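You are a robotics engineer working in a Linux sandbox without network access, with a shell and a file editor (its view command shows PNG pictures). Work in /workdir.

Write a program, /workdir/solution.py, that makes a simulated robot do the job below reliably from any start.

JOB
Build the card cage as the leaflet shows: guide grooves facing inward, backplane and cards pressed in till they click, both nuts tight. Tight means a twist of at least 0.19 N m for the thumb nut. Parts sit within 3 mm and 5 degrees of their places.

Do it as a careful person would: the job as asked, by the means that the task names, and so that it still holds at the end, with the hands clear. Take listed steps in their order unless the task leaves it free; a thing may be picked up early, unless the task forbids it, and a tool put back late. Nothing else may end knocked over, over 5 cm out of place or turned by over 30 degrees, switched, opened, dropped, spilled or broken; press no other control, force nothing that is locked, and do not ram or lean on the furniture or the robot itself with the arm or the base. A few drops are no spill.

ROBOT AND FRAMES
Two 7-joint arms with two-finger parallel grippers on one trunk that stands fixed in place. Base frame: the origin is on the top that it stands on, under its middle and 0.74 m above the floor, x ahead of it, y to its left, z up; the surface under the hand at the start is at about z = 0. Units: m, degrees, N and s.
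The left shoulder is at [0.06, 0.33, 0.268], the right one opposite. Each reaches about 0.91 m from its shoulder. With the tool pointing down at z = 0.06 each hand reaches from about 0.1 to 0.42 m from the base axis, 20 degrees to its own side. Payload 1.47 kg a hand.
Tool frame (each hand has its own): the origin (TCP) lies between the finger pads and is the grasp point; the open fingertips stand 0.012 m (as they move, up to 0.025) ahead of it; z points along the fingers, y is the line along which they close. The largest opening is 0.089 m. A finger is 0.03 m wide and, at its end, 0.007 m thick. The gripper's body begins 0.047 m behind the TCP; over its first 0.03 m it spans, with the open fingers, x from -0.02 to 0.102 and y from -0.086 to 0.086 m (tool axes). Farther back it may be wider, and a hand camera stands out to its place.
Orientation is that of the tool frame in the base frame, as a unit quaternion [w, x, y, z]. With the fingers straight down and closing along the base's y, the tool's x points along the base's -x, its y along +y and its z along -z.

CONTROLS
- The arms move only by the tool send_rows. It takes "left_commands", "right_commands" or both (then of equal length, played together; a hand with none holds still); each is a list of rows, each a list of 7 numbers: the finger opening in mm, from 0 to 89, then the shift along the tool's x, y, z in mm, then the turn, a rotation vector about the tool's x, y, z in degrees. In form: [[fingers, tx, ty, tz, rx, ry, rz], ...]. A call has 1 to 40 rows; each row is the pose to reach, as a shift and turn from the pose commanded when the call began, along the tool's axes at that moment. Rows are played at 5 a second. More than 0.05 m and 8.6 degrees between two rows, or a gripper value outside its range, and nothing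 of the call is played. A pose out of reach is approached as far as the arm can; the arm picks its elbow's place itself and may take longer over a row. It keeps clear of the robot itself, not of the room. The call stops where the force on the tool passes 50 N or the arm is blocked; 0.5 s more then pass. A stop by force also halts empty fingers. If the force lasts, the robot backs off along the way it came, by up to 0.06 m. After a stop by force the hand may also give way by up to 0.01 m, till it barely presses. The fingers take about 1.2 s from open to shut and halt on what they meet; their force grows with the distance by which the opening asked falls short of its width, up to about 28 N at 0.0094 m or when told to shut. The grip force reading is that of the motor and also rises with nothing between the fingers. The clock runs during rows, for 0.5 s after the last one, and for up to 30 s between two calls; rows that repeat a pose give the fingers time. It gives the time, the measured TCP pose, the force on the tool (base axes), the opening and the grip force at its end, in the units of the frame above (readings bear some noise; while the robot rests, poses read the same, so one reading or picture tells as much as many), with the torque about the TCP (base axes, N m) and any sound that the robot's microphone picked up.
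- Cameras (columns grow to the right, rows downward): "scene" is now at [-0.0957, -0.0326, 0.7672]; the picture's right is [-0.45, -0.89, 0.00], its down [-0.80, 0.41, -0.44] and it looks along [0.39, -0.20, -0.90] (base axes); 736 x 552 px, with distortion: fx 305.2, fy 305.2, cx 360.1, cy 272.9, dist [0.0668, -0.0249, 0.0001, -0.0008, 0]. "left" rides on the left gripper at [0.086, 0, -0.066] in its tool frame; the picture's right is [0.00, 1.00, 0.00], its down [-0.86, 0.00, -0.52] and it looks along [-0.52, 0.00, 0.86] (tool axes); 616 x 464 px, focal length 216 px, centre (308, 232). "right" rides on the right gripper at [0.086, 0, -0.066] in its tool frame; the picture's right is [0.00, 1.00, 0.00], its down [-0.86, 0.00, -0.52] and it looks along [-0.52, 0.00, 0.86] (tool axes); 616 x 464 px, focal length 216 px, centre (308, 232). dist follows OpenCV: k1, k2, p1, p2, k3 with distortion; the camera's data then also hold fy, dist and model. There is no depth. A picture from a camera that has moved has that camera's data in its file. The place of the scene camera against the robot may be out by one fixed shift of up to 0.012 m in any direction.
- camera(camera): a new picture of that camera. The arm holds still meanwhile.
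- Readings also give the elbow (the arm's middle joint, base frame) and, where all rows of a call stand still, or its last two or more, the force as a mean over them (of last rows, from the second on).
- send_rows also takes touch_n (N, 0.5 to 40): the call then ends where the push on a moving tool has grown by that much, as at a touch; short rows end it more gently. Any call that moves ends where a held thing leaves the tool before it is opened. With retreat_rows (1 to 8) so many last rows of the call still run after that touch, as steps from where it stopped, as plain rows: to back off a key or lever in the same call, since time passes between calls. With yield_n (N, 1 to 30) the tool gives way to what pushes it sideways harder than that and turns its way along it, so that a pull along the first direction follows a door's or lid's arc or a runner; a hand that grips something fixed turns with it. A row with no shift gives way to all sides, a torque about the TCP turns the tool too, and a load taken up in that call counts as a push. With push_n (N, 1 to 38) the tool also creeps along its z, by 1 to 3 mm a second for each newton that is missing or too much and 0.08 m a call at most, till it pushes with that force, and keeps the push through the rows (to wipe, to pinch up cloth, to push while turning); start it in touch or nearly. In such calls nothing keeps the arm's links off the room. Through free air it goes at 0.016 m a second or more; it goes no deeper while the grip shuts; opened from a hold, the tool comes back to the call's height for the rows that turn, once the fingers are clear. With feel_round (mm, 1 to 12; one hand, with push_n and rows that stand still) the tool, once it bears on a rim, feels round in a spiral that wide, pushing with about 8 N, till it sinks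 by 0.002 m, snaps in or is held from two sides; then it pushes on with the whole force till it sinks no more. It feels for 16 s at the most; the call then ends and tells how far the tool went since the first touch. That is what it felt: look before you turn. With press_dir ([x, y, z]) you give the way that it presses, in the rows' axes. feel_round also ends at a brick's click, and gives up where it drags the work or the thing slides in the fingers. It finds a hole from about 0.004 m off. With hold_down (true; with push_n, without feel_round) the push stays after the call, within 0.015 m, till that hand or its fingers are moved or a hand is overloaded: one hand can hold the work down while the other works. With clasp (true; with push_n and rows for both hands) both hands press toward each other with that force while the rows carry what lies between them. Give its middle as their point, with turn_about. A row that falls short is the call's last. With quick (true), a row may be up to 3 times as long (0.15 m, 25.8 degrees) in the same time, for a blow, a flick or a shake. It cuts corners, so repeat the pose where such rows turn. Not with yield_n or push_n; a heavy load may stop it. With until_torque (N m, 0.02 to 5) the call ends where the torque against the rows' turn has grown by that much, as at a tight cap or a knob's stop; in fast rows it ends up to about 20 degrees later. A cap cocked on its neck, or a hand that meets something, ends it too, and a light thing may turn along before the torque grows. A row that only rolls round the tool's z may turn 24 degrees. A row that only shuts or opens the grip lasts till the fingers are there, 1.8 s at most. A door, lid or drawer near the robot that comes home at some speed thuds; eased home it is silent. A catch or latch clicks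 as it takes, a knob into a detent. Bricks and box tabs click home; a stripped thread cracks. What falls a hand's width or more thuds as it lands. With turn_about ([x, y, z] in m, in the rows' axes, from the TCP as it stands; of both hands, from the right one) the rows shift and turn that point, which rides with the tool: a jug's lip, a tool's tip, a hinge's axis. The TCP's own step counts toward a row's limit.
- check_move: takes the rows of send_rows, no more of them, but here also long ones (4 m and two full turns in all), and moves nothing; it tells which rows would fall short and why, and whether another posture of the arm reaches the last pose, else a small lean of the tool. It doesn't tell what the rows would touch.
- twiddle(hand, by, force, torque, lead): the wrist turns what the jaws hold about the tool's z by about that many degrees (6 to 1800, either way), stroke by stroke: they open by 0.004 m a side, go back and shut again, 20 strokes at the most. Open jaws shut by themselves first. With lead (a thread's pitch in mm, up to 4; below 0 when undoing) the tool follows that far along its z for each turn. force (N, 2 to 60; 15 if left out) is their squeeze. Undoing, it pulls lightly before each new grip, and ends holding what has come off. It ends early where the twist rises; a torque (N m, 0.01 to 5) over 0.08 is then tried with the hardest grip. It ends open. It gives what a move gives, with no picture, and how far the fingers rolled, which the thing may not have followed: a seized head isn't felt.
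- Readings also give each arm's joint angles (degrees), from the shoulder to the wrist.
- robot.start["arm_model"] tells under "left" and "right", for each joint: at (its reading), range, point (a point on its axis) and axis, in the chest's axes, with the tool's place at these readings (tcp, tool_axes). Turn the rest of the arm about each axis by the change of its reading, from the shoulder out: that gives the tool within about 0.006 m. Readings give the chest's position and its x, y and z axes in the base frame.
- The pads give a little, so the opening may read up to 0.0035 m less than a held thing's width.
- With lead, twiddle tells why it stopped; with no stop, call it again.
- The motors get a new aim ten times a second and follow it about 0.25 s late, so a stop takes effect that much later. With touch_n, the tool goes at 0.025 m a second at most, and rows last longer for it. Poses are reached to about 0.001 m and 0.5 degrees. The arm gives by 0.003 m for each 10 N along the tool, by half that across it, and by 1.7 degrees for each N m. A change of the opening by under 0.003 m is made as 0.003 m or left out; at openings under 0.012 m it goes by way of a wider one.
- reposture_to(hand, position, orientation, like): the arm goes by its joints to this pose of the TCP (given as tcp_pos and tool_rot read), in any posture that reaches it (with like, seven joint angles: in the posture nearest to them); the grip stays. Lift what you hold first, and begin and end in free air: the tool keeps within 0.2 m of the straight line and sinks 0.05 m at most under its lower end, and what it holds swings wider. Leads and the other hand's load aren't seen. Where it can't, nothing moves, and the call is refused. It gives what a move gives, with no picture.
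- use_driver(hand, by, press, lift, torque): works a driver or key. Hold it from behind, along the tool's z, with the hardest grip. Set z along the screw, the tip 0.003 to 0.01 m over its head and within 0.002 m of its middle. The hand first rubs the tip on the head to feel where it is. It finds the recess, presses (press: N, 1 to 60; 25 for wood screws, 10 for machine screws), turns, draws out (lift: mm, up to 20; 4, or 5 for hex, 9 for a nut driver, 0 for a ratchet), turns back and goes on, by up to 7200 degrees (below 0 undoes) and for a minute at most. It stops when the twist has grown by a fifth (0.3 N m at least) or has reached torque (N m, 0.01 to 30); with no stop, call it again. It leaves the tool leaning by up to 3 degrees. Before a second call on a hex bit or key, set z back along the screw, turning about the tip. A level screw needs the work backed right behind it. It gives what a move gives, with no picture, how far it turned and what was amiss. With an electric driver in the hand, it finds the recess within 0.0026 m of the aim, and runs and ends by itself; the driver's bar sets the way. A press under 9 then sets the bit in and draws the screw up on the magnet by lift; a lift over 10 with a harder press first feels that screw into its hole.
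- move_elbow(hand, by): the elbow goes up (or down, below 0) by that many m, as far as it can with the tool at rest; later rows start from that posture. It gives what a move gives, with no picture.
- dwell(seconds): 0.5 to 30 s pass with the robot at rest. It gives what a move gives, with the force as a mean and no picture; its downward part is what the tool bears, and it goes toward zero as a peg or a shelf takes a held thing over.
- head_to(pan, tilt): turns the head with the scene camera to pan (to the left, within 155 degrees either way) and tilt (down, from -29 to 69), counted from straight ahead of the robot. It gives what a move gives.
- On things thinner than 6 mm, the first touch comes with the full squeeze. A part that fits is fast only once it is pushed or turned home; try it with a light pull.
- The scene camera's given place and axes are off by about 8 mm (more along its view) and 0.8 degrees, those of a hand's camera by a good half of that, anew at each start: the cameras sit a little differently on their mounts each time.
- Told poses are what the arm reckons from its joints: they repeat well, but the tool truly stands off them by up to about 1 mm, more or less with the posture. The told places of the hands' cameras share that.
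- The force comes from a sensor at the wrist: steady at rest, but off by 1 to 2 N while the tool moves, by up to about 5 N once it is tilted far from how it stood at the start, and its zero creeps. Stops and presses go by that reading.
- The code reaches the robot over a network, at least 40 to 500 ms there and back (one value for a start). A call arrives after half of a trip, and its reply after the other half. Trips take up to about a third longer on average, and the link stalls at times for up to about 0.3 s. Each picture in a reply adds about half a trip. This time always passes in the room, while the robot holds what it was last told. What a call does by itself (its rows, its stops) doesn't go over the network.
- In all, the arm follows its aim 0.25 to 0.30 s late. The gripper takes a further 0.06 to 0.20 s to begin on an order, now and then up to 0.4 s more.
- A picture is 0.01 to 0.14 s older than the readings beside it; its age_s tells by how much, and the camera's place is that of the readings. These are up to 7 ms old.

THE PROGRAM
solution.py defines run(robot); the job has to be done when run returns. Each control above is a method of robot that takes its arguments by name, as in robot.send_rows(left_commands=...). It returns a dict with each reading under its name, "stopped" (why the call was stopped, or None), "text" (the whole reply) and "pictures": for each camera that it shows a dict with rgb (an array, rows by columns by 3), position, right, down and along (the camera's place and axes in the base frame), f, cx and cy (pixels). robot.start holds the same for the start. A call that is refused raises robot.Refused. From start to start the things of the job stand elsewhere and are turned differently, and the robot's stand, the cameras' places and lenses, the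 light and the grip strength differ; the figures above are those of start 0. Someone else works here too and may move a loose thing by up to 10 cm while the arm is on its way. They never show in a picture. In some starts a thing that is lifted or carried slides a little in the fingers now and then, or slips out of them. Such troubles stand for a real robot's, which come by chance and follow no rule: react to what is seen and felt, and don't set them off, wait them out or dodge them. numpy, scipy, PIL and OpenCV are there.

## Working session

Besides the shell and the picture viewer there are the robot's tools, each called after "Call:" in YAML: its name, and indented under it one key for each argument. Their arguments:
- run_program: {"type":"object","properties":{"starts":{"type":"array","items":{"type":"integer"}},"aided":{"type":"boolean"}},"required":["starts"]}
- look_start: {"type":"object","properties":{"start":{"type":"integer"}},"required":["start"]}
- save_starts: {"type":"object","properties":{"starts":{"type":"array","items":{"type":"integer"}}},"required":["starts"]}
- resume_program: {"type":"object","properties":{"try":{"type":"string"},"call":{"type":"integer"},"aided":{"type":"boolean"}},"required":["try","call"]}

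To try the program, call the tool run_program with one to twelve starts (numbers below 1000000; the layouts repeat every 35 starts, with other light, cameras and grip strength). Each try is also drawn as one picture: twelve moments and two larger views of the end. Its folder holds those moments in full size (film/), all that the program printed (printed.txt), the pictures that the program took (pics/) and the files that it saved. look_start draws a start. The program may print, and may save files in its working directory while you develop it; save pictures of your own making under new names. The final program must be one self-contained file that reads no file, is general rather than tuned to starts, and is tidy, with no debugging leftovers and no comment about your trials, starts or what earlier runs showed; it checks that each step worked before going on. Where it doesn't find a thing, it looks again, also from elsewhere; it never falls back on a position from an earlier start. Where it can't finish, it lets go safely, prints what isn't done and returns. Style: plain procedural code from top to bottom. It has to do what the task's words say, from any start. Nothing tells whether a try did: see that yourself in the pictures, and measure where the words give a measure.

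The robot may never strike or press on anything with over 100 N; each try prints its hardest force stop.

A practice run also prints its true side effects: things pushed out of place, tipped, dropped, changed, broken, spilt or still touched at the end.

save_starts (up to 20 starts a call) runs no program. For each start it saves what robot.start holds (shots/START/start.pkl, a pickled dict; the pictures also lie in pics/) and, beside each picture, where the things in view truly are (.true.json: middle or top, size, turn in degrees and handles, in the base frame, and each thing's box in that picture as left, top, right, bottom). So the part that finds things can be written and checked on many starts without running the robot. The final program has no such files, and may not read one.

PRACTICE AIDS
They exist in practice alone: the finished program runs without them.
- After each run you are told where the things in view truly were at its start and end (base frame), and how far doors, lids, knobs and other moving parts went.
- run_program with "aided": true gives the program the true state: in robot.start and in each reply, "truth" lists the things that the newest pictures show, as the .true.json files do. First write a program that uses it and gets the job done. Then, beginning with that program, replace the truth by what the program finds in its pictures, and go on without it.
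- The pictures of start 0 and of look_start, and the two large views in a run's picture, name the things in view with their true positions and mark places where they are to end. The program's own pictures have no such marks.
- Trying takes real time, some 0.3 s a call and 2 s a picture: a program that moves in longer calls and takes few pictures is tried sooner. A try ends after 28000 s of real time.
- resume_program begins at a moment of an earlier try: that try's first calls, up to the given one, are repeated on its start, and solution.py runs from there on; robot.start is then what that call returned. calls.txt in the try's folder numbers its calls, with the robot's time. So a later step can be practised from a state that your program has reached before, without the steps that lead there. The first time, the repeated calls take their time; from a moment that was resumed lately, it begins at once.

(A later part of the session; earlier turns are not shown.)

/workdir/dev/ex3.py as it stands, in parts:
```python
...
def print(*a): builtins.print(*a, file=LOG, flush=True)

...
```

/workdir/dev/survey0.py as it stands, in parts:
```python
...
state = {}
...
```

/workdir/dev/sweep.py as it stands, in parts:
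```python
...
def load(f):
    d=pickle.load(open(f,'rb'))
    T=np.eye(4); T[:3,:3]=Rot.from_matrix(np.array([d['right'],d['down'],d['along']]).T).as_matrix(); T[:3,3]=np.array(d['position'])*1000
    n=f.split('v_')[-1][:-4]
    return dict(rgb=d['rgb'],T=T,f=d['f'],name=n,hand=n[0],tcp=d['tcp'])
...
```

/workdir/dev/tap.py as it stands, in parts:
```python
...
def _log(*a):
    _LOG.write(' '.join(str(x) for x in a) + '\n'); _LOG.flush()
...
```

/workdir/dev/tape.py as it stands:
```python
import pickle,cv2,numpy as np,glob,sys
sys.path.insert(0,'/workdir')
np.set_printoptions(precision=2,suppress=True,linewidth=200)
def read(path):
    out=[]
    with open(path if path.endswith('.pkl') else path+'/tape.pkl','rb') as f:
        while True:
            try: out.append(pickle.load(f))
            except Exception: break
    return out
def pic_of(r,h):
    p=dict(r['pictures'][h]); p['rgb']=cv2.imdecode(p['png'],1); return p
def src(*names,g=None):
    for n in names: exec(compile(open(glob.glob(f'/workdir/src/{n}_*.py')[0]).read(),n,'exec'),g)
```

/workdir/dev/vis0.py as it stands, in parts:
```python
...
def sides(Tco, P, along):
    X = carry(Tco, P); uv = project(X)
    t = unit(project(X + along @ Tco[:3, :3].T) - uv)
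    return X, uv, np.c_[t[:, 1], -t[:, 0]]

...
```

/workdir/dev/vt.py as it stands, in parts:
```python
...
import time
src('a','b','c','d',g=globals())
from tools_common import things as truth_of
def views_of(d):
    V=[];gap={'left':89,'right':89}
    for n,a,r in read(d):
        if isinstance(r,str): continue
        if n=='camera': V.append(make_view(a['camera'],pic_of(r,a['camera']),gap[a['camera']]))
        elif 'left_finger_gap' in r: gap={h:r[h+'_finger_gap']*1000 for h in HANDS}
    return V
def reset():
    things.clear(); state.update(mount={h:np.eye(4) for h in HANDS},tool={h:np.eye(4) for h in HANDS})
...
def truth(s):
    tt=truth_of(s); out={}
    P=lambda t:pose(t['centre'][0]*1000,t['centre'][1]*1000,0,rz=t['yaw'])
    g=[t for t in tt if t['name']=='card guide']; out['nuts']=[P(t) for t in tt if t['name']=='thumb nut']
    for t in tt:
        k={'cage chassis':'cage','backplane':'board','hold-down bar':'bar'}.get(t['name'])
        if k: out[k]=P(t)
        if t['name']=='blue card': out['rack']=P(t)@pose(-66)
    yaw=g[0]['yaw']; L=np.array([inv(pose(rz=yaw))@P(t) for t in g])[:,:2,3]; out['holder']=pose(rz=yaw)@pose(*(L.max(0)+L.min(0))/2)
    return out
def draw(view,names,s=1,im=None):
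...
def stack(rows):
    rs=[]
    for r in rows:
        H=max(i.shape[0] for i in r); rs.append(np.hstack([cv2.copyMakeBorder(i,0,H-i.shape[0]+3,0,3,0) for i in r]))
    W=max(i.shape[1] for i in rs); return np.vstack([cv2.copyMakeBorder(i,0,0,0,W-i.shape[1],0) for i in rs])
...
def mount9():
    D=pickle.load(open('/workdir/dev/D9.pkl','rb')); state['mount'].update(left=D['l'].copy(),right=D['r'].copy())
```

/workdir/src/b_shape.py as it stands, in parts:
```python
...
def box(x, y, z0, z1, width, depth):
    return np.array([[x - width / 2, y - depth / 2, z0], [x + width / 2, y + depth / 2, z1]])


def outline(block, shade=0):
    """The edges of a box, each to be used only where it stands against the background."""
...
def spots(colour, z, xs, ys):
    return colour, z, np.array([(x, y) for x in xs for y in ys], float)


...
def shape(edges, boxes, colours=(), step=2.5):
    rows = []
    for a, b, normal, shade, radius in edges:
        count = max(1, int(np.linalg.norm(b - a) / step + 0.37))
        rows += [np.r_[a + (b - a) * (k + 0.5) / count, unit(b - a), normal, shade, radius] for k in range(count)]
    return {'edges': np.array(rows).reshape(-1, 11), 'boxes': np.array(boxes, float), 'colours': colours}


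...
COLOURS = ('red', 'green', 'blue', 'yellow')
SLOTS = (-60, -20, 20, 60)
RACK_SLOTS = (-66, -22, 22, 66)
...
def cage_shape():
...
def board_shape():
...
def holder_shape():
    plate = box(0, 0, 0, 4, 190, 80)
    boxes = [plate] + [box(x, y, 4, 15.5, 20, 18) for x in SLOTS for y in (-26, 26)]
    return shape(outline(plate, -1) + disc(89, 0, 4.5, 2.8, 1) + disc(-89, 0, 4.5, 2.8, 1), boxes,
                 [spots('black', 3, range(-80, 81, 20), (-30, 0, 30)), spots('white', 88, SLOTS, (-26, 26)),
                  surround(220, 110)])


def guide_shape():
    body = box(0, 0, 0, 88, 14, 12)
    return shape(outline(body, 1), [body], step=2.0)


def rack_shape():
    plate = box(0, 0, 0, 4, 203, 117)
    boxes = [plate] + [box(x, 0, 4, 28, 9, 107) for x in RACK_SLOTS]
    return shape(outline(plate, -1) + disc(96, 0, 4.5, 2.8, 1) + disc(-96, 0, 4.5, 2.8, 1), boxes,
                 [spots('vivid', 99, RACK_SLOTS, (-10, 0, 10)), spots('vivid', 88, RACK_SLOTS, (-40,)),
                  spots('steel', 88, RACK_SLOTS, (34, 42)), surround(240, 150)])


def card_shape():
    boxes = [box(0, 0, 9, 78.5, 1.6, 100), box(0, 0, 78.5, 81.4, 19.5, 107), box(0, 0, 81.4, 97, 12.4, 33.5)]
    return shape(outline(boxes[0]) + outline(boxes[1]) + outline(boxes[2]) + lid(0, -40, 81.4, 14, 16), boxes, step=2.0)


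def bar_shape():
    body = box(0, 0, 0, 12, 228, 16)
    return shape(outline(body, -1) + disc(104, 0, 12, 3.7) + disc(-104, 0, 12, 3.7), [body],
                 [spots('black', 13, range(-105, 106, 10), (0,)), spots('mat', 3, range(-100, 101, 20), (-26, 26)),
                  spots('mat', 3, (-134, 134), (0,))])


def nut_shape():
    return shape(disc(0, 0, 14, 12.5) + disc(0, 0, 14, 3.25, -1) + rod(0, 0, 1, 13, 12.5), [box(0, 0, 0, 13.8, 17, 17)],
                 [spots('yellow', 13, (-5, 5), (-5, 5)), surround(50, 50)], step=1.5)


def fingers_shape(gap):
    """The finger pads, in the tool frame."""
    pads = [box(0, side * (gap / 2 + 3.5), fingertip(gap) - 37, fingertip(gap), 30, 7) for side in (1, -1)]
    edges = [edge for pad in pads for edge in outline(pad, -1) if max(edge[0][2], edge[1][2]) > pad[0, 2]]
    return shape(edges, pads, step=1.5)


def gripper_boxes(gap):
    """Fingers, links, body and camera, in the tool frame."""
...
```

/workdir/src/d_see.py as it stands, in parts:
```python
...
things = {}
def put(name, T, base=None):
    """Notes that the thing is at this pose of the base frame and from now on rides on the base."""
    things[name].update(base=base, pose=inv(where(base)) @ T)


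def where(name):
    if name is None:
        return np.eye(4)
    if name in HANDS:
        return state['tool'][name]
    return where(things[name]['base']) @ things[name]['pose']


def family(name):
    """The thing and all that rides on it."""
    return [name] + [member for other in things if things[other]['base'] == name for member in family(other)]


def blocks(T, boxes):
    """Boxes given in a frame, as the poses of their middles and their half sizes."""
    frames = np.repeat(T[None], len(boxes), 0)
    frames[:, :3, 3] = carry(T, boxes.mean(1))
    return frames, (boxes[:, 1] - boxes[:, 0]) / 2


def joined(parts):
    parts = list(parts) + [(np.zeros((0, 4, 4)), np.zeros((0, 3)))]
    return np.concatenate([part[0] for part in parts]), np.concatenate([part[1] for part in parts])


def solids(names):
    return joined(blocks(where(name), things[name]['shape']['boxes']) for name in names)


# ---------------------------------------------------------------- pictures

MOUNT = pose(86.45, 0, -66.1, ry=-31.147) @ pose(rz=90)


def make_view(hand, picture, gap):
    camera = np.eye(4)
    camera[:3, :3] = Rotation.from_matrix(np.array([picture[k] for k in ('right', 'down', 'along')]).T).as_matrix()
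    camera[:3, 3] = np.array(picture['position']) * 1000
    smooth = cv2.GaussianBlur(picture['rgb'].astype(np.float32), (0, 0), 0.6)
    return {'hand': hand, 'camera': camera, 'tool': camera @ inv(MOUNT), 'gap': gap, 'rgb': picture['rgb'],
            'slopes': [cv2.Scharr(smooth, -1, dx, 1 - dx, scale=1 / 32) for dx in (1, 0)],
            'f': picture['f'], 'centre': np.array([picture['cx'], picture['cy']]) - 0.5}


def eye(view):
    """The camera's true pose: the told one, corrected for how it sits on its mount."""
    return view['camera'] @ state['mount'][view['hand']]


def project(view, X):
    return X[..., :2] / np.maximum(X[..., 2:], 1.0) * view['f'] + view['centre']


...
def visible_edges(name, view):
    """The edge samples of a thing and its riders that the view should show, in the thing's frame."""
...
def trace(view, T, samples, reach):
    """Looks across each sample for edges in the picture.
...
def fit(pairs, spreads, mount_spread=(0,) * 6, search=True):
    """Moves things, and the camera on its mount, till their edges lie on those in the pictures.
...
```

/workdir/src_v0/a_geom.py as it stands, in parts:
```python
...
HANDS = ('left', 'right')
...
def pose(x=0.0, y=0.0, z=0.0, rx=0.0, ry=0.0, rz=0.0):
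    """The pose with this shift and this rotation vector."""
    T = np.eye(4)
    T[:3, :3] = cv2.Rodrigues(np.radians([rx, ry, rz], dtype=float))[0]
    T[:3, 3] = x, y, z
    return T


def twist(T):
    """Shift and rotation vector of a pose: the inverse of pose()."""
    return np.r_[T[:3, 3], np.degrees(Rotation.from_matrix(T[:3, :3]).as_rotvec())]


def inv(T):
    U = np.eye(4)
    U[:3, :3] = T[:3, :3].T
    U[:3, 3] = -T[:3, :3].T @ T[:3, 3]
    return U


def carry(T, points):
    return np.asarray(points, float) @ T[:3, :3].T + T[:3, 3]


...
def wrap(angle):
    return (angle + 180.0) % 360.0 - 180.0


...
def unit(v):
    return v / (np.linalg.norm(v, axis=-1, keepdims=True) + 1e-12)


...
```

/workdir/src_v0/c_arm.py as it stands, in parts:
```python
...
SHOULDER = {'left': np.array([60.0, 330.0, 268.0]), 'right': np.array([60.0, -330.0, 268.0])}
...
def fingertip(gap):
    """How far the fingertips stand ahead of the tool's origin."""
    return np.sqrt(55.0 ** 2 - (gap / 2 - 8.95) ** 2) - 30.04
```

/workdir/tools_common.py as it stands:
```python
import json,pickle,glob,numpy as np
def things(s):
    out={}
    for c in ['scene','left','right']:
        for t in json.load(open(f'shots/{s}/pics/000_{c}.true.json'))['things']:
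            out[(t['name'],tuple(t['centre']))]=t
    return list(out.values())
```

```bash
cd /workdir && python3 - <<'E'
s=open('src/b_shape.py').read()
s=s.replace('''def fingers_shape(gap):
    """The finger pads, in the tool frame."""
    pads = [box(0, side * (gap / 2 + 3.5), fingertip(gap) - 37, fingertip(gap), 30, 7) for side in (1, -1)]
    edges = [edge for pad in pads for edge in outline(pad, -1) if max(edge[0][2], edge[1][2]) > pad[0, 2]]
    return shape(edges, pads, step=1.5)
''','''def easel_shape():
    """The foot of the leaflet, from the middle of its front edge."""
    foot = box(0, 94, 0, 5, 390, 188)
    return shape(outline(foot, 1), [foot],
                 [spots('white', 3, range(-180, 181, 30), (12, 30)), spots('mat', 3, range(-180, 181, 30), (-14,)),
                  spots('mat', 3, (-220, -210, 210, 220), (0, 15)), spots('white', 88, range(-180, 181, 30), (50,))])


def sheet_shape():
    sheet = box(0, 155, -3, 0, 390, 310)
    return shape(outline(sheet), [sheet], step=5.0)


def round_boxes(z0, z1, radius):
    return [box(0, 0, z0, z1, a * radius, b * radius) for a, b in ((2, 0.7), (1.55, 1.55), (0.7, 2))]


def fingers_shape(gap):
    """The finger pads, in the tool frame."""
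    tip = fingertip(gap)
    pads = [box(0, side * (gap / 2 + 3.5), tip - 35, tip, 30, 7) for side in (1, -1)]
    edges = [(a, b, *rest) for pad in pads for a, b, *rest in outline(pad, -1)
             if min(a[2], b[2]) == tip or (a[2] != b[2] and a[0] < 0)]
    return shape(edges, pads, step=1.0)
''')
open('src/b_shape.py','w').write(s)
E
cat > src/e_find.py <<'E'


# ---------------------------------------------------------------- finding things by their colours
# Ranges of brightness, warmth and greenness, as logarithms against the colour of the mat.

PAINT = {'mat': ((-0.6, -0.14, -0.08), (0.35, 0.15, 0.08)), 'black': ((-4, -0.1, -0.2), (-0.55, 0.8, 0.12)),
         'steel': ((-0.7, 0.18, -0.1), (0.7, 0.52, 0.06)), 'white': ((-0.1, 0.3, -0.1), (1.2, 0.8, 0.1)),
         'red': ((-1.0, 0.9, -1.5), (0.5, 4, -0.2)), 'green': ((-0.9, -0.3, 0.25), (0.4, 0.6, 1.5)),
         'blue': ((-0.8, -2.5, -0.4), (0.5, -0.25, 0.1)), 'yellow': ((-0.7, 0.85, 0.08), (0.7, 4, 1.2))}
CELL = 4.0
CORNERS = np.array([(x, y, z) for x in (-1, 1) for y in (-1, 1) for z in (-1, 1)], float)


def painted(view, colour):
    """Where the picture has that colour, as ones and zeros."""
    if 'tones' not in view:
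        rgb = cv2.GaussianBlur(view['rgb'].astype(np.float32), (0, 0), 0.7) + 6
        upper = rgb[:260:4, ::4].reshape(-1, 3)
        blueness = upper[:, 2] / upper[:, 0]
        low, high = np.percentile(blueness, [78, 95])
        r, g, b = cv2.split(np.log(rgb / np.median(upper[(blueness >= low) & (blueness <= high)], 0)))
        view['tones'] = cv2.merge([(r + g + b) / 3, r - b, g - (r + b) / 2])
    ranges = [PAINT[c] for c in (COLOURS if colour == 'vivid' else [colour])]
    return np.max([cv2.inRange(view['tones'], np.array(low), np.array(high)) for low, high in ranges], 0) / np.float32(255)


def outlook(view, screens):
    """How well each pixel shows the bench: best straight down, not at all behind the gripper or the screens."""
    E = eye(view)
    rows, columns = np.indices(view['rgb'].shape[:2], np.float32)
    x, y = (columns - view['centre'][0]) / view['f'], (rows - view['centre'][1]) / view['f']
    steep = -(E[2, 0] * x + E[2, 1] * y + E[2, 2]) / np.sqrt(1 + x * x + y * y)
    weight = (np.maximum(steep, 0) ** 2 * (400 / E[2, 3]) ** 2).astype(np.float32)
    for frame, half in zip(*joined([screens, blocks(view['tool'], gripper_boxes(view['gap'])[[0, 2, 3, 4, 5, 6, 7]])])):
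        X = carry(inv(E) @ frame, CORNERS * half)
        cuts = [a + (b - a) * (10 - a[2]) / (b[2] - a[2]) for a in X[X[:, 2] < 10] for b in X[X[:, 2] > 10]]
        if (X[:, 2] > 10).any():
            pixels = project(view, np.array([*X[X[:, 2] > 10], *cuts]))
            cv2.fillConvexPoly(weight, cv2.convexHull(np.rint(pixels).astype(np.int32)), 0)
    return weight


def colour_maps(views, wanted, corner, size, screens):
    """Plans of the bench, one for each (colour, height): the share of the views that show the colour there."""
    shown, seen = np.full((2, len(wanted), size[1], size[0]), 0.03, np.float32)
    shown *= 0.2
    for view in views:
        weight, U = outlook(view, screens), inv(eye(view))
        K = np.array([[view['f'], 0, view['centre'][0]], [0, view['f'], view['centre'][1]], [0, 0, 1]])
        for k, (colour, z) in enumerate(wanted):
            H = K @ U[:3] @ np.array([[CELL, 0, corner[0]], [0, CELL, corner[1]], [0, 0, z], [0, 0, 1]])
            for plan, picture in ((shown[k], weight * painted(view, colour)), (seen[k], weight)):
                plan += cv2.warpPerspective(picture, H, tuple(size), flags=cv2.INTER_LINEAR | cv2.WARP_INVERSE_MAP)
    return shown / seen


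def likely_places(name, views, middle, reach):
    """The poses on the bench, within reach (x, y) of the middle, at which the thing's colours fit best."""
    groups, others = things[name]['shape']['colours'], [other for other in things if other not in family(name)]
    border = int(max(np.linalg.norm(points, axis=1).max() for _, _, points in groups) / CELL) + 2
    half = np.ceil(np.array(reach) / CELL).astype(int) + border
    corner = np.array(middle) - half * CELL
    maps = colour_maps(views, [group[:2] for group in groups], corner, 2 * half + 1, solids(others))
    yaws = np.arange(0, things[name]['symmetry'], 5.0)
    score = np.ones((len(yaws), *(2 * (half - border) + 1)[::-1]), np.float32)
    for plan, (_, _, points) in zip(maps, groups):
        for layer, yaw in zip(score, yaws):
            cells = np.rint(points @ pose(rz=yaw)[:2, :2].T / CELL).astype(int) + border
            layer *= sum(plan[j:j + layer.shape[0], i:i + layer.shape[1]] for i, j in cells) / len(cells)
    places = []
    for _ in range(4):
        k, j, i = np.unravel_index(score.argmax(), score.shape)
        places.append((score[k, j, i] ** (1 / len(groups)), pose(*corner + CELL * (np.array([i, j]) + border), rz=yaws[k])))
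        score[abs(wrap(yaws - yaws[k])) < 30, max(j - 5, 0):j + 6, max(i - 5, 0):i + 6] = 0
    return [place for place in places if place[0] > max(0.3, 0.75 * places[0][0])]


def clearest(name, views, count):
    """The views that show most of the thing."""
    def worth(view):
        return len(visible_edges(name, view)[0]) / np.linalg.norm(where(name)[:3, 3] - view['camera'][:3, 3]) ** 2
    return sorted(views, key=worth, reverse=True)[:count]


def find(name, views, middle=(300, 0), reach=(560, 920)):
    """Searches the views for the thing and leaves it at the best place; tells whether it is really there."""
    before, best = things[name]['pose'], (0.0, 0.0, None)
    for colour_match, T in likely_places(name, views, middle, reach):
        put(name, T)
        edge_match = fit([(name, view) for view in clearest(name, views, 3)], {name: (4, 4, 0, 0, 0, 2.5)})
        _log('   cand', name, twist(where(name))[[0, 1, 5]], round(colour_match, 2), round(edge_match, 2))
        if colour_match + 2 * edge_match > best[0] + 2 * best[1]:
            best = colour_match, edge_match, where(name)
    found = best[0] > 0.4 and best[1] > 0.3
    things[name]['pose'] = best[2] if found else before
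    return found
E
cat > src/f_world.py <<'E'


GUIDES = [f'guide {k + 1}' for k in range(8)]
CARDS = [f'{colour} card' for colour in COLOURS]
NUTS = ['first nut', 'second nut']
NOWHERE = pose(z=-5000)


def list_things():
    def add(name, its_shape, T=NOWHERE, base=None, symmetry=360):
        things[name] = {'shape': its_shape, 'pose': T, 'base': base, 'symmetry': symmetry}

    things.clear()
    add('trunk', shape([], round_boxes(0, 62, 52) + [box(-22, 0, 60, 132, 216, 70), box(-55, 0, 132, 800, 150, 70)]), pose())
    for hand in HANDS:
        add(hand + ' column', shape([], round_boxes(0, 330, 66)), pose(*SHOULDER[hand][:2]))
    add('leaflet', easel_shape())
    add('sheet', sheet_shape(), pose(z=4, rx=60), 'leaflet')
    add('rack', rack_shape())
    for name, x in zip(CARDS, RACK_SLOTS):
        add(name, card_shape(), pose(x, 0, 4), 'rack')
    add('holder', holder_shape(), symmetry=180)
    for k, name in enumerate(GUIDES):
        add(name, guide_shape(), pose(rz=180 * (k // 4)) @ pose(SLOTS[k % 4], 26, 4), 'holder', 180)
    add('cage', cage_shape())
    add('backplane', board_shape())
    add('bar', bar_shape(), symmetry=180)
    for name in NUTS:
        add(name, nut_shape(), symmetry=1)


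def calibrate_by_fingers(views):
    """Sets the camera's place on its mount from the fingers, which stand out dark in the brightest of all pictures."""
    first = views[0]
    view = {**first, 'slopes': slopes_of(np.max([view['rgb'] for view in views], 0))}
    things['fingers'] = {'shape': fingers_shape(first['gap']), 'pose': first['tool'], 'base': None}
    for spread in (6, 3, 1):
        match = fit([('fingers', view)], {'fingers': (0,) * 6}, (spread, spread, spread, 0, 0, 0.1))
    del things['fingers']
    return match
E
python3 - <<'E'
s=open('/workdir/src/d_see.py').read()
s=s.replace('''def make_view(''','''def slopes_of(rgb):
    smooth = cv2.GaussianBlur(rgb.astype(np.float32), (0, 0), 0.6)
    return [cv2.Scharr(smooth, -1, dx, 1 - dx, scale=1 / 32) for dx in (1, 0)]


def make_view(''').replace('''    smooth = cv2.GaussianBlur(picture['rgb'].astype(np.float32), (0, 0), 0.6)
    return {''','''    return {''').replace("""            'slopes': [cv2.Scharr(smooth, -1, dx, 1 - dx, scale=1 / 32) for dx in (1, 0)],
            'f'""","""            'slopes': slopes_of(picture['rgb']), 'f'""")
open('/workdir/src/d_see.py','w').write(s)
E
sed -i "s/^src('a','b','c','d',g=globals())/src('a','b','c','d','e','f',g=globals())\nLOG=[]\ndef _log(*a): LOG.append(' '.join(map(str,a)))/" dev/vt.py
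cat > /tmp/t3.py <<'E'
import sys; sys.path.insert(0,'/workdir/dev')
from vt import *
ims=[]
for d in sorted(glob.glob('runs/010_*')):
    s=int(d.split('start')[1])
    if len(sys.argv)>1 and str(s) not in sys.argv: continue
    V=views_of(d); reset(); tr=truth(s); t0=time.time(); list_things(); LOG.clear()
    q=[calibrate_by_fingers([v for v in V if v['hand']==h]) for h in HANDS]; out=[]
    for n in ['rack','holder','cage','leaflet','backplane','bar']+NUTS:
        k=len(LOG); ok=find(n,V); T=tr.get({'backplane':'board'}.get(n,n)); e=twist(inv(T)@where(n))[[0,1,5]] if T is not None else twist(where(n))[[0,1,5]]
        if T is not None: e[2]=(e[2]+things[n]['symmetry']/2)%things[n]['symmetry']-things[n]['symmetry']/2
        out.append(f"{n[:4]}{'' if ok else ' NO'}{e.round().astype(int).tolist() if T is None or abs(e).max()>3 else ''} "+'/'.join(','.join(l.split()[-2:]).replace('0.','.') for l in LOG[k:]))
    print(s,np.array(q),'|'.join(out),f'{time.time()-t0:.0f}s')
    v=clearest('leaflet',V,1)[0]; ims.append(draw(v,['leaflet'])[::-1,::-1].copy())
ims=[cv2.resize(i,None,fx=.75,fy=.75,interpolation=cv2.INTER_AREA) for i in ims]
cv2.imwrite('/tmp/m.png',stack([ims[i:i+4] for i in range(0,len(ims),4)]))
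E
python3 /tmp/t3.py
```

```text
0 [0.86 0.86] rack[5, 2, 1] .77,.42/.67,.35|hold .8,.5/.67,.37/.64,.42|cage .9,.47/.9,.32/.86,.18/.86,.17|leaf[542, -158, -109] .87,.44/.86,.59/.84,.4/.84,.34|back .92,.73/.91,.58/.73,.39/.73,.39|bar[-7, 3, 0] .8,.43/.76,.36/.73,.53/.7,.31|firs[197, -497, 0] .96,.45/.91,.5|seco[220, -398, 0] .96,.45/.74,.34 6s
13 [0.91 0.88] rack .93,.69/.75,.47/.73,.6|hold[-3, 0, 0] .78,.76/.68,.49/.67,.76/.61,.49|cage .89,.74/.89,.61/.86,.28/.86,.28|leaf[517, 197, -93] .86,.58/.85,.44/.84,.59/.84,.63|back .81,.65/.8,.83/.66,.5/.66,.5|bar .99,.66/.9,.54/.86,.59/.85,.43|firs[82, 120, 0] .98,.76/.97,.94|seco[315, -205, 0] .98,.76 7s
14 [0.9 0.9] rack .95,.64/.75,.51/.75,.49|hold[-4, 2, 0] .76,.66/.72,.44/.67,.64/.66,.41|cage .89,.44/.89,.52/.86,.21/.86,.2|leaf[526, 353, -97] .85,.44/.84,.51/.83,.42/.83,.38|back[0, 3, 0] .84,.64/.83,.58/.68,.32/.67,.31|bar 1.0,.67/.93,.56/.88,.46/.82,.51|firs[273, -92, 0] .97,.71/.97,.95|seco[429, -62, 0] .97,.71/.75,.78 7s
15 [0.86 0.9 ] rack .94,.46/.75,.4/.71,.39|hold .77,.61/.68,.41/.65,.41/.59,.41|cage .91,.58/.91,.77/.86,.26/.86,.25|leaf[441, 138, -103] .85,.56/.83,.7/.82,.42/.82,.26|back[-1, 3, 0] .93,.72/.91,.53/.75,.33/.75,.36|bar[1, 5, -1] .96,.66/.85,.38/.85,.45/.85,.57|firs[121, 5, 0] .94,.71/.94,.52|seco[133, -178, 0] .94,.52 7s
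17 [0.85 0.89] rack .92,.56/.74,.35/.72,.4|hold[-7, 2, -1] .75,.36/.66,.38/.58,.3/.56,.21|cage .88,.4/.88,.34/.85,.17/.85,.17|leaf[408, -34, -130] .84,.43/.83,.44/.82,.51/.82,.28|back[4, 2, 0] .84,.38/.83,.37/.7,.21/.69,.22|bar[-6, 2, 0] .93,.32/.87,.25/.75,.23/.74,.42|firs[-59, -142, 0] .91,.57/.91,.45|seco[-59, -142, 0] .91,.45/.77,.58 7s
2 [0.89 0.92] rack[2, 4, 0] .56,.47/.54,.3|hold .82,.74/.68,.52/.66,.57|cage .77,.36/.77,.47/.75,.21/.75,.18|leaf[495, -396, -84] .86,.55/.84,.39/.84,.48/.83,.38|back .88,.49/.88,.44/.68,.29/.68,.29|bar NO[191, -651, 5] .72,.19/.71,.18/.71,.18/.7,.17|firs[463, -659, 0] .68,.51/.56,.42|seco[463, -660, 0] .56,.42/.46,.55 7s
23 [0.9  0.88] rack .91,.59/.71,.38/.69,.47|hold .8,.55/.67,.4/.65,.4/.61,.1|cage .93,.7/.93,.47/.87,.19/.87,.17|leaf[524, -23, -81] .88,.71/.87,.49/.86,.56/.85,.45|back .88,.58/.87,.51/.73,.29/.72,.28|bar[-10, 0, 0] .95,.55/.88,.51/.85,.48/.83,.4|firs[134, -223, 0] .94,.53/.85,.44|seco[502, -355, 0] .85,.44/.69,.5 7s
26 [0.87 0.86] rack[3, -1, 0] .79,.46/.67,.31|hold .81,.49/.68,.4/.64,.37|cage .89,.4/.89,.49/.85,.17/.85,.16|leaf[416, -12, -46] .85,.55/.83,.37/.82,.43/.81,.32|back[0, 3, -1] .91,.55/.9,.44/.73,.27/.73,.23|bar[3, 1, 0] .93,.47/.85,.38/.85,.36/.81,.34|firs[693, -197, 0] .95,.55|seco[693, -197, 0] .65,.53 7s
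30 [0.85 0.95] rack .56,.74/.5,.55/.45,.23/.44,.55|hold .81,.58/.67,.63/.65,.35|cage .84,.54/.84,.67/.83,.29/.83,.28|leaf[543, -145, -46] .83,.62/.81,.48/.81,.62/.8,.31|back .9,.69/.89,.87/.73,.44/.72,.44|bar[30, 0, 0] .64,.61/.62,.13/.61,.13/.61,.34|firs[500, -621, 0] .69,.69/.65,.85|seco[739, -404, 0] .69,.69 7s
31 [0.86 0.9 ] rack[5, 1, 0] .67,.54/.63,.39/.54,.28|hold .81,.41/.66,.41/.66,.38|cage NO[-439, -282, 85] .74,.23/.74,.19/.73,.23/.73,.22|leaf[-161, 216, 45] .85,.69/.84,.26/.82,.74/.81,.47|back .83,.47/.83,.39/.68,.27/.68,.27|bar NO[-899, 101, 36] .74,.23/.74,.23/.73,.25/.73,.14|firs[822, -497, 0] .78,.42/.66,.53|seco[519, -482, 0] .78,.42 7s
6 [0.9  0.87] rack .69,.7/.57,.49/.55,.51|hold .8,.69/.67,.56/.64,.38|cage .84,.48/.84,.74/.82,.26/.82,.26|leaf[-154, -181, 135] .84,.47/.83,.31/.81,.42/.81,.63|back .92,.82/.91,.65/.75,.44/.74,.36|bar[19, -408, 28] .79,.4/.77,.37/.75,.29/.71,.29|firs[620, -646, 0] .67,.74|seco[620, -646, 0] .44,.86/.44,.0/.44,.0/.41,.0 7s
8 [0.94 0.9 ] rack .71,.6/.6,.47/.56,.48|hold .82,.66/.68,.6/.66,.43|cage .91,.74/.91,.58/.87,.27/.87,.28|leaf[518, -146, -41] .84,.72/.82,.72/.82,.64/.82,.46|back .91,.59/.91,.75/.73,.41/.71,.34|bar[-6, -1, 1] .88,.68/.84,.78/.83,.54/.79,.42|firs[611, -555, 0] .77,.65|seco[611, -556, 0] .5,.69/.44,.0/.44,.7/.43,.0 7s
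```

View /tmp/m.png

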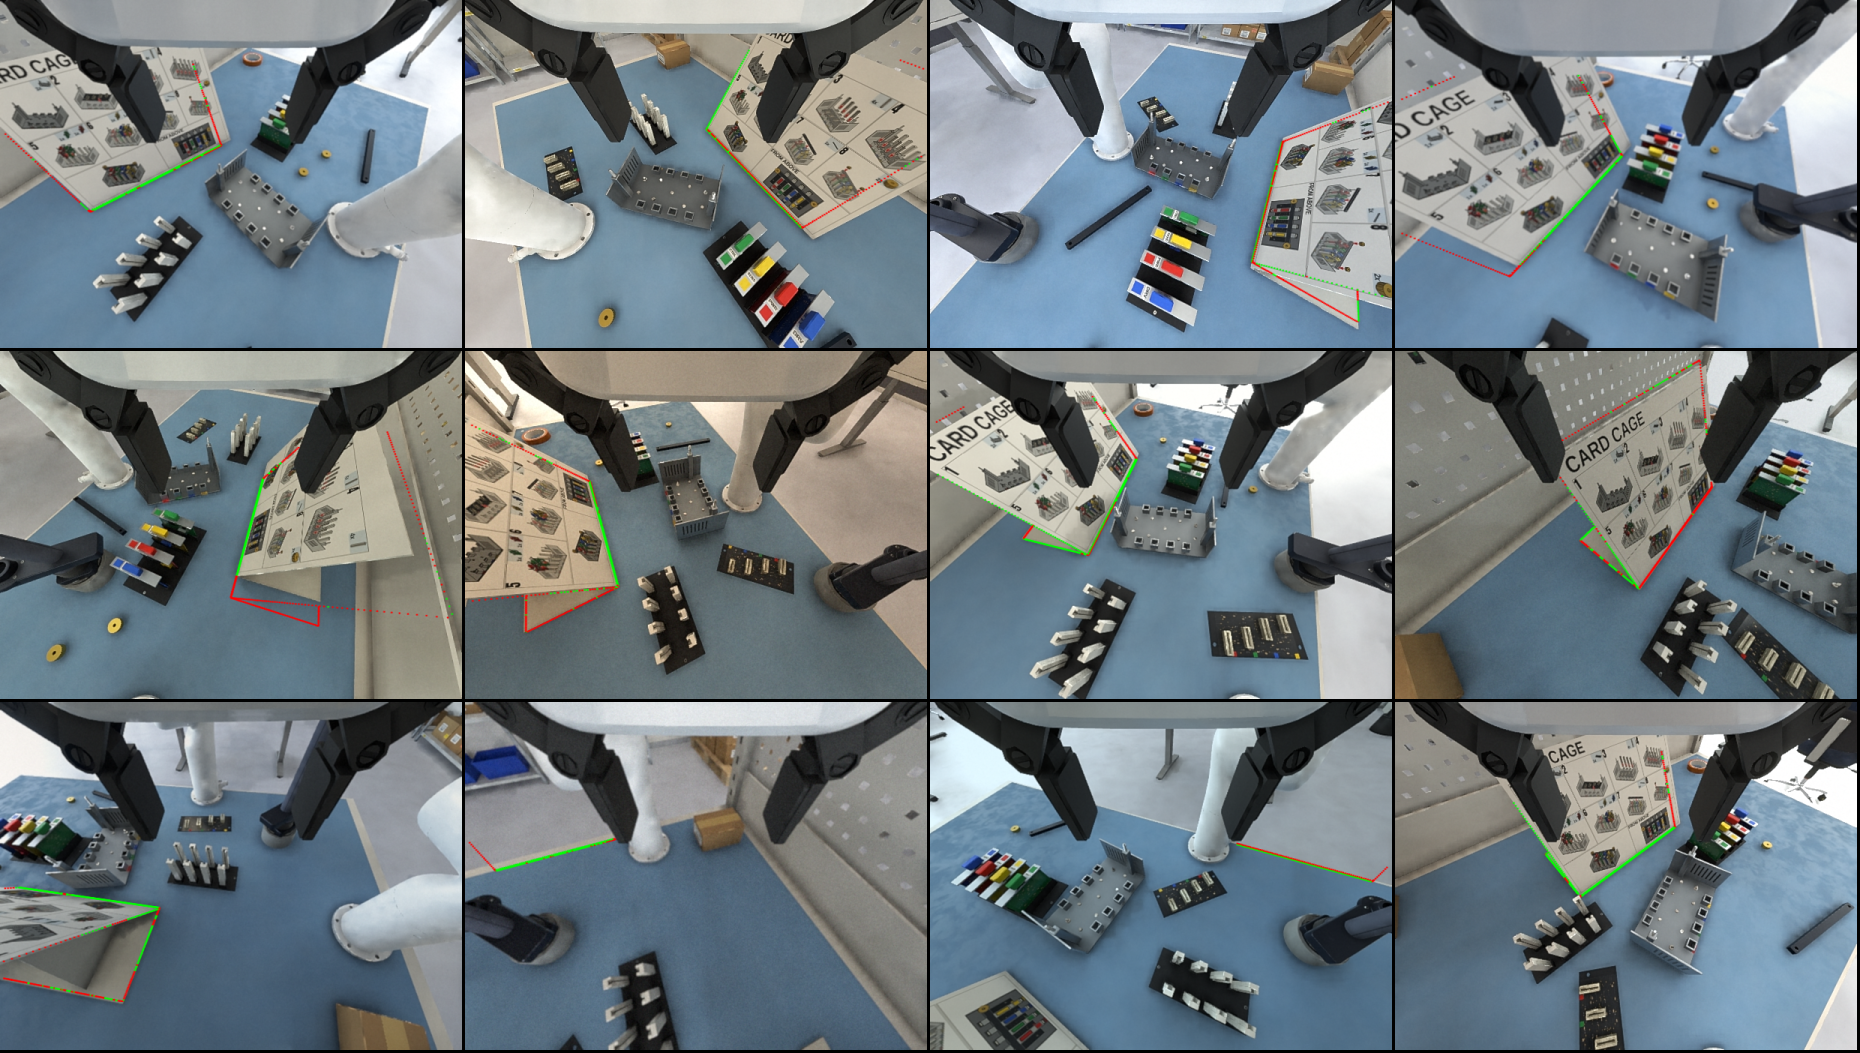

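```bash
cd /workdir && cat > /tmp/t4.py <<'E'
import sys; sys.path.insert(0,'/workdir/dev')
from vt import *
from scipy.optimize import minimize
cal=pickle.load(open('dev/cal010.pkl','rb'))
for s,P in {17:(408,-34,-130),15:(441,138,-103),23:(524,-23,-81),26:(416,-12,-46),13:(517,197,-93)}.items():
    V=views_of(f'runs/010_start{s}'); reset(); list_things(); state['mount'].update(cal[s][0])
    def cost(x,sig):
        W,L,a,D,dx,dy,dr=x
        things['leaflet']['shape']=shape(outline(box(0,D/2,0,5,W,D)),[box(0,D/2,0,5,W,D)],step=8); b=box(0,L/2,-3,0,W,L); things['sheet']['shape']=shape(outline(b),[b],step=8); things['sheet']['pose']=pose(z=4,rx=a)
        put('leaflet',pose(P[0],P[1],rz=P[2])@pose(dx,dy,rz=dr)); tot=[]
        for v in V:
            sm=visible_edges('leaflet',v)
            if len(sm[0]):
                w,o,_,_=trace(v,where('leaflet'),sm,int(2.5*sig)+1); tot.append((w*np.exp(-.5*(o/sig)**2)).max(1))
        return -np.concatenate(tot).mean()
    x=np.array([355,295,60,175,{17:-15,15:12,23:-15,26:-15,13:-15}[s],0,0.]); st=np.array([6,8,1.5,8,4,2,.6])
    for sig in (4,1.5):
        r=minimize(lambda u:cost(x+u*st,sig),np.zeros(7),method='Nelder-Mead',options=dict(initial_simplex=np.vstack([np.zeros(7),np.eye(7)*sig/2]),maxfev=130)); x=x+r.x*st
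    print(s,x,round(r.fun,2),flush=True)
E
python3 /tmp/t4.py
```

```text
17 [356.07 300.93  59.68 192.46 -28.97  -4.11   0.6 ] -0.69
15 [368.08 299.23  60.18 161.95   9.93   0.08  -0.25] -0.65
23 [370.02 298.97  60.22 177.03 -11.9   -0.37   0.26] -0.71
26 [356.62 301.2   60.12 192.02 -16.3   -1.69   0.52] -0.69
13 [365.84 336.25  61.36  99.39 -10.46  -1.2   -0.23] -0.68
```

```bash
cd /workdir && python3 - <<'E'
s=open('src/b_shape.py').read()
s=s.replace("foot = box(0, 94, 0, 5, 390, 188)","foot = box(0, 94, 0, 5, 360, 188)").replace("sheet = box(0, 155, -3, 0, 390, 310)","sheet = box(0, 150, -3, 0, 366, 300)")
s=s.replace("""[spots('white', 3, range(-180, 181, 30), (12, 30)), spots('mat', 3, range(-180, 181, 30), (-14,)),
                  spots('mat', 3, (-220, -210, 210, 220), (0, 15)), spots('white', 88, range(-180, 181, 30), (50,))])""",
"""[spots('white', 3, range(-170, 171, 20), (12, 30)), spots('mat', 3, range(-170, 171, 20), (-14,)),
                  spots('mat', 3, (-205, -195), (5, 15)), spots('mat', 3, (195, 205), (5, 15))])""")
s=s.replace("return shape(outline(foot, 1), [foot],","return shape(outline(foot), [foot],")
open('src/b_shape.py','w').write(s)
s=open('src/e_find.py').read()
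s=s[:s.index('def likely_places')]+'''def likely_places(name, views, middle, reach):
    """The free poses on the bench, within reach (x, y) of the middle, at which the thing's colours fit best."""
    groups = things[name]['shape']['colours']
    frames, halves = solids(other for other in things if other not in family(name))
    border = int(max(np.linalg.norm(points, axis=1).max() for _, _, points in groups) / CELL) + 2
    half = np.ceil(np.array(reach) / CELL).astype(int)
    corner = np.array(middle) - (half + border) * CELL
    maps = colour_maps(views, [group[:2] for group in groups], corner, 2 * (half + border) + 1, (frames, halves + 4))
    yaws = np.arange(0, things[name]['symmetry'], 5.0)
    score = np.ones((len(yaws), 2 * half[1] + 1, 2 * half[0] + 1), np.float32)
    for plan, (_, _, points) in zip(maps, groups):
        for layer, yaw in zip(score, yaws):
            cells = np.rint(points @ pose(rz=yaw)[:2, :2].T / CELL).astype(int) + border
            layer *= sum(plan[j:j + layer.shape[0], i:i + layer.shape[1]] for i, j in cells) / len(cells)
    places = []
    for _ in range(8):
        k, j, i = np.unravel_index(score.argmax(), score.shape)
        match, T = score[k, j, i] ** (1 / len(groups)), pose(*corner + CELL * (np.array([i, j]) + border), rz=yaws[k])
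        if match > 0.55 and not overlap(blocks(T, things[name]['shape']['boxes'][:1]), (frames, halves), -4):
            places.append((match, T))
        score[abs(wrap(yaws - yaws[k])) < 30, max(j - 7, 0):j + 8, max(i - 7, 0):i + 8] = 0
    return [place for place in places[:5] if place[0] > 0.85 * places[0][0]]


def clearest(name, views, count):
    """The views that show most of the thing, all from one hand."""
    def worth(view):
        return len(visible_edges(name, view)[0]) / np.linalg.norm(where(name)[:3, 3] - view['camera'][:3, 3]) ** 2
    views = sorted(views, key=worth, reverse=True)
    return [view for view in views if view['hand'] == views[0]['hand']][:count]


def find(name, views, middle=(300, 0), reach=(560, 920), least=0.5):
    """Searches the views for the thing and leaves it at the best place; tells whether it is really there."""
    before, results = things[name]['pose'], [(0.0, 0.0, None)]
    for colour_match, T in likely_places(name, views, middle, reach):
        put(name, T)
        pairs = [(name, view) for view in clearest(name, views, 3)]
        fit(pairs, {name: (6, 6, 0, 0, 0, 2.5)})
        results.append((colour_match, fit(pairs, {name: (2, 2, 1.5, 0.3, 0.3, 1)}), where(name)))
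        _log('   cand', name, twist(where(name))[[0, 1, 5]], round(colour_match, 2), round(results[-1][1], 2))
    _, edge_match, T = max(results, key=lambda result: result[0] + result[1])
    things[name]['pose'] = T if edge_match > least else before
    return edge_match > least
'''
open('src/e_find.py','w').write(s)
s=open('src/d_see.py').read()
s=s.replace('''

# ---------------------------------------------------------------- pictures
''','''

def overlap(ours, theirs, margin):
    """Whether any of our blocks comes nearer than the margin to any of theirs (by separating axes)."""
    (A, a), (B, b) = ours, theirs
    span = B[None, :, :3, 3] - A[:, None, :3, 3]
    extent = np.einsum('nij,nj->ni', abs(A[:, :3, :3]), a)[:, None] + np.einsum('nij,nj->ni', abs(B[:, :3, :3]), b)
    i, j = np.nonzero((abs(span) < extent + margin).all(2))
    U, V = A[i, :3, :3].transpose(0, 2, 1), B[j, :3, :3].transpose(0, 2, 1)
    axes = np.concatenate([U, V, unit(np.cross(U[:, :, None], V[:, None] + 1e-6)).reshape(-1, 9, 3)], 1)
    gaps = abs(np.einsum('nki,ni->nk', axes, span[i, j]))
    for W, half in ((U, a[i]), (V, b[j])):
        gaps -= np.einsum('nkm,nm->nk', abs(np.einsum('nki,nmi->nkm', axes, W)), half)
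    return bool((gaps.max(1) < margin).any())


# ---------------------------------------------------------------- pictures
''')
open('src/d_see.py','w').write(s)
s=open('src/f_world.py').read()
s=s[:s.index('def calibrate_by_fingers')]+'''def calibrate(views, names):
    """Finds how a camera sits on its mount, from the fingers and from things that it saw from several sides.

    The fingers stand out dark when the brightest of all the pictures is taken at each pixel.
    """
    fingers = {**views[0], 'slopes': slopes_of(np.max([view['rgb'] for view in views], 0))}
    things['fingers'] = {'shape': fingers_shape(fingers['gap']), 'pose': fingers['tool'], 'base': None}
    spreads = {'fingers': (0,) * 6, **{name: (3, 3, 1, 0.2, 0.2, 1.5) for name in names}}
    pairs = [('fingers', fingers)] + [(name, view) for name in names for view in views]
    for name in names:
        fit([(name, view) for view in clearest(name, views, 3)], {name: (2, 2, 1.5, 0, 0, 0.7)})
    for shift in (6, 3, 1):
        turn = 0.4 if names else 0
        match = fit(pairs, spreads, (shift, shift, shift, turn, turn, turn + 0.1), search=not names)
    del things['fingers']
    return match
'''
open('src/f_world.py','w').write(s)
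E
cat > /tmp/t3.py <<'E'
import sys; sys.path.insert(0,'/workdir/dev')
from vt import *
ims=[]; cal=pickle.load(open('dev/cal010.pkl','rb')); W={}
for d in sorted(glob.glob('runs/010_*')):
    s=int(d.split('start')[1])
    if len(sys.argv)>1 and str(s) not in sys.argv: continue
    V=views_of(d); reset(); tr=truth(s); t0=time.time(); list_things(); LOG.clear()
    q=[calibrate([v for v in V if v['hand']==h],[]) for h in HANDS]; out=[]
    N=[n for n in ['rack','holder','cage','backplane'] if find(n,V,least=0.4)]
    q+=[calibrate([v for v in V if v['hand']==h],N) for h in HANDS]
    for n in ['rack','holder','cage','backplane','leaflet','bar']+NUTS:
        k=len(LOG); ok=find(n,V); T=tr.get({'backplane':'board'}.get(n,n)); e=twist(inv(T)@where(n))[[0,1,5]] if T is not None else twist(where(n))[[0,1,5]]
        if T is not None: e[2]=(e[2]+things[n]['symmetry']/2)%things[n]['symmetry']-things[n]['symmetry']/2
        out.append(f"{n[:4]}{'' if ok else ' NO'}{e.round().astype(int).tolist() if ok and (T is None or abs(e).max()>3) else ''} "+'/'.join(','.join(l.split()[-2:]).replace('0.','.') for l in LOG[k:k+3]))
    print(s,len(N),np.array(q),'|'.join(out),f'{time.time()-t0:.0f}s',[abs(twist(inv(cal[s][0][h])@state['mount'][h])).reshape(2,3).max(1).round(2).tolist() for h in HANDS])
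    W[s]={n:where(n) for n in things}
pickle.dump(W,open('/tmp/W.pkl','wb'))
E
python3 /tmp/t3.py
```

```text
0 4 [0.86 0.86 0.68 0.78] rack .83,.75|hold .81,.76|cage .92,.56/.92,.78/.88,.31|back .94,.64/.94,.8|leaf[523, -203, -109] .91,.58/.89,.57/.88,.64|bar .9,.9|firs[222, -400, 0] .98,.92/.92,.87|seco[194, -502, 0] .92,.87 17s [[0.35, 0.16], [0.05, 0.02]]
13 4 [0.91 0.88 0.83 0.72] rack .93,.84|hold .78,.78/.68,.51|cage .89,.66/.89,.81/.87,.3|back .83,.84/.81,.66|leaf[515, 154, -94] .89,.52/.88,.42/.87,.66|bar .98,.95/.88,.69/.87,.67|firs[314, -205, 0] .99,.94/.98,1.0|seco[81, 120, 0] .99,.94 18s [[0.07, 0.03], [0.23, 0.07]]
14 4 [0.9  0.9  0.78 0.7 ] rack .96,.82|hold .78,.82/.68,.45|cage .9,.66/.89,.58/.87,.29|back .86,.67/.85,.83|leaf[525, 326, -98] .87,.41/.87,.52/.87,.78|bar 1.0,.94/.89,.66|firs[274, -91, 0] .98,.98/.98,.96|seco[428, -63, 0] .98,.96 17s [[0.11, 0.01], [0.22, 0.05]]
15 4 [0.86 0.9  0.74 0.73] rack .95,.83|hold .76,.64/.67,.42|cage .93,.59/.93,.76/.88,.26|back .92,.78/.9,.6|leaf[424, 73, -103] .87,.71/.86,.82/.86,.61|bar[6, 1, 0] .99,.8/.88,.62|firs[136, -178, 0] .97,1.0/.96,.94|seco[121, 4, 0] .96,.94 17s [[0.11, 0.04], [0.51, 0.17]]
17 2 [0.85 0.89 0.76 0.69] rack .91,.79|hold .76,.7/.65,.51|cage .92,.62/.92,.8/.88,.26|back .91,.64/.91,.83|leaf[425, -8, -129] .88,.46/.87,.82/.86,.44|bar .94,.93/.87,.6|firs[44, -142, 0] .97,.93/.95,.88|seco[-64, -145, 0] .95,.88 17s [[0.26, 0.04], [0.39, 0.2]]
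2 4 [0.89 0.92 0.73 0.81] rack .63,.74/.6,.49|hold .83,.86|cage .81,.77/.81,.61/.81,.29|back .91,.68/.91,.86|leaf[491, -383, -84] .9,.82/.89,.6/.86,.56|bar[23, 0, 0] .73,.71/.71,.16/.69,.22|firs[465, -667, 0] .66,.77/.65,.78|seco[148, -827, 0] .65,.78 18s [[0.12, 0.05], [0.12, 0.04]]
23 4 [0.9  0.88 0.81 0.76] rack .92,.8|hold .8,.88|cage .95,.88/.95,.64/.89,.33|back .94,.66/.92,.85|leaf[522, -6, -81] .91,.76/.89,.59/.87,.53|bar .95,.93/.89,.66/.86,.67|firs[135, -224, 0] .96,.98/.88,.9|seco[504, -356, 0] .88,.9 18s [[0.17, 0.04], [0.23, 0.04]]
26 4 [0.87 0.86 0.76 0.74] rack .87,.74|hold .81,.84|cage .91,.75/.91,.58/.87,.26|back .95,.6/.94,.79|leaf[404, -3, -46] .89,.63/.87,.6/.83,.57|bar .98,.84/.91,.6/.88,.57|firs[695, -196, 0] .91,.78|seco NO  21s [[1.4, 0.08], [0.16, 0.01]]
30 4 [0.85 0.95 0.65 0.8 ] rack .61,.76|hold .82,.85|cage .87,.75/.87,.64/.84,.32|back .91,.71/.91,.91|leaf[535, -131, -45] .83,.75/.82,.57/.82,.23|bar[7, 0, 0] .63,.73/.62,.53/.6,.1|firs[741, -404, 0] .7,.9/.69,.93|seco[500, -620, 0] .7,.9 20s [[0.22, 0.15], [0.23, 0.08]]
31 4 [0.86 0.9  0.67 0.71] rack .7,.76/.65,.56|hold .81,.84|cage .78,.31/.78,.3/.76,.58|back .9,.88/.89,.68|leaf[564, -191, -46] .88,.87/.86,.59/.83,.53|bar[-2, 3, 0] .67,.16/.66,.05/.65,.19|firs[522, -484, 0] .78,.92/.69,.85|seco[813, -494, 0] .69,.85 23s [[0.21, 0.07], [0.58, 0.08]]
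6 4 [0.9  0.87 0.71 0.78] rack .77,.73|hold .82,.8|cage .87,.78/.87,.51/.84,.3|back .95,.86/.95,.67|leaf[484, -11, -53] .88,.57/.86,.82/.86,.54|bar[3, -2, 0] .7,.16/.68,.82/.61,.14|firs[622, -647, 0] .63,.8|seco NO  19s [[0.2, 0.12], [0.35, 0.11]]
8 4 [0.94 0.9  0.74 0.81] rack .77,.72|hold .82,.81|cage .91,.65/.91,.83/.87,.29|back .91,.67/.9,.87|leaf[507, -137, -41] .88,.86/.86,.45/.84,.41|bar[-3, 1, 1] .88,.77/.82,.5/.79,.94|firs[612, -559, 0] .78,.88|seco NO  20s [[0.15, 0.07], [0.11, 0.06]]
```

```bash
cd /workdir && python3 - <<'E'
s=open('src/b_shape.py').read()
a=s.index("    return shape(outline(foot), [foot],"); b=s.index("def sheet_shape")
s=s[:a]+'''    ends = [spots(colour, 3, [side * x], (6, 12)) for side in (1, -1) for colour, x in (('white', 172), ('mat', 198))]
    return shape(outline(foot), [foot],
                 [spots('white', 3, range(-170, 171, 20), (12,)), spots('mat', 3, range(-170, 171, 20), (-14,))] + ends)


'''+s[b:]
s=s.replace("""[spots('black', 13, range(-105, 106, 10), (0,)), spots('mat', 3, range(-100, 101, 20), (-26, 26)),
                  spots('mat', 3, (-134, 134), (0,))])""","""[spots('black', 13, range(-90, 91, 10), (0,)), spots('mat', 3, range(-100, 101, 20), (-26, 26)),
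                  spots('black', 13, (-110, -96, 96, 110), (-4, 0, 4)), spots('mat', 13, (-128, 128), (-8, 0, 8))])""")
open('src/b_shape.py','w').write(s)
E
sed -i 's/least=0.4/least=0.3/; s/    W\[s\]=/    ims.append(cv2.resize(draw(clearest("leaflet",V,1)[0],["leaflet"])[::-1,::-1].copy(),None,fx=.6,fy=.6,interpolation=cv2.INTER_AREA))\n    W[s]=/' /tmp/t3.py; echo "cv2.imwrite('/tmp/m.png',stack([ims[i:i+4] for i in range(0,len(ims),4)]))" >> /tmp/t3.py; python3 /tmp/t3.py | sed 's/.*leaf/leaf/' | cut -c1-100
```

```text
leaf[541, -151, -109] .79,.68/.7,.65/.68,.24|bar .77,.9|firs[222, -400, 0] .98,.92/.92,.87|seco[194,
leaf[518, 209, -93] .74,.7/.72,.66/.63,.1|bar .96,.96|firs[314, -205, 0] .99,.94/.98,1.0|seco[81, 12
leaf[525, 325, -98] .78,.78/.71,.67|bar .93,.95|firs[274, -91, 0] .98,.98/.98,.96|seco[428, -63, 0] 
leaf[439, 129, -103] .76,.87/.7,.82/.65,.1|bar[7, 1, 0] .9,.79|firs[136, -178, 0] .97,1.0/.96,.94|se
leaf[462, 36, -130] .78,.71/.67,.78/.67,.58|bar .82,.94/.71,.57|firs[44, -142, 0] .98,.93/.95,.88|se
leaf[491, -383, -84] .71,.26/.67,.82/.66,.25|bar .69,.9|firs[465, -667, 0] .66,.77/.65,.78|seco[148,
leaf[522, -6, -81] .78,.76/.72,.65|bar .93,.93|firs[135, -224, 0] .96,.98/.88,.9|seco[504, -356, 0] 
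leaf[404, -2, -46] .73,.79/.72,.65/.69,.21|bar .93,.85|firs[695, -196, 0] .91,.78|seco NO  19s [[1.4
leaf[607, -200, -45] .68,.29/.66,.55/.65,.21|bar NO |firs[741, -404, 0] .7,.9/.69,.93|seco[500, -620
leaf[564, -191, -46] .73,.73/.69,.87/.66,.67|bar NO |firs[522, -484, 0] .78,.92/.69,.85|seco[813, -4
leaf[484, -11, -53] .76,.64/.72,.82/.66,.21|bar .58,.88/.56,.16|firs[622, -647, 0] .63,.8|seco NO  1
leaf[507, -136, -41] .74,.86/.71,.71/.68,.24|bar[5, 0, 1] .72,.82|firs[612, -559, 0] .78,.88|seco NO
```

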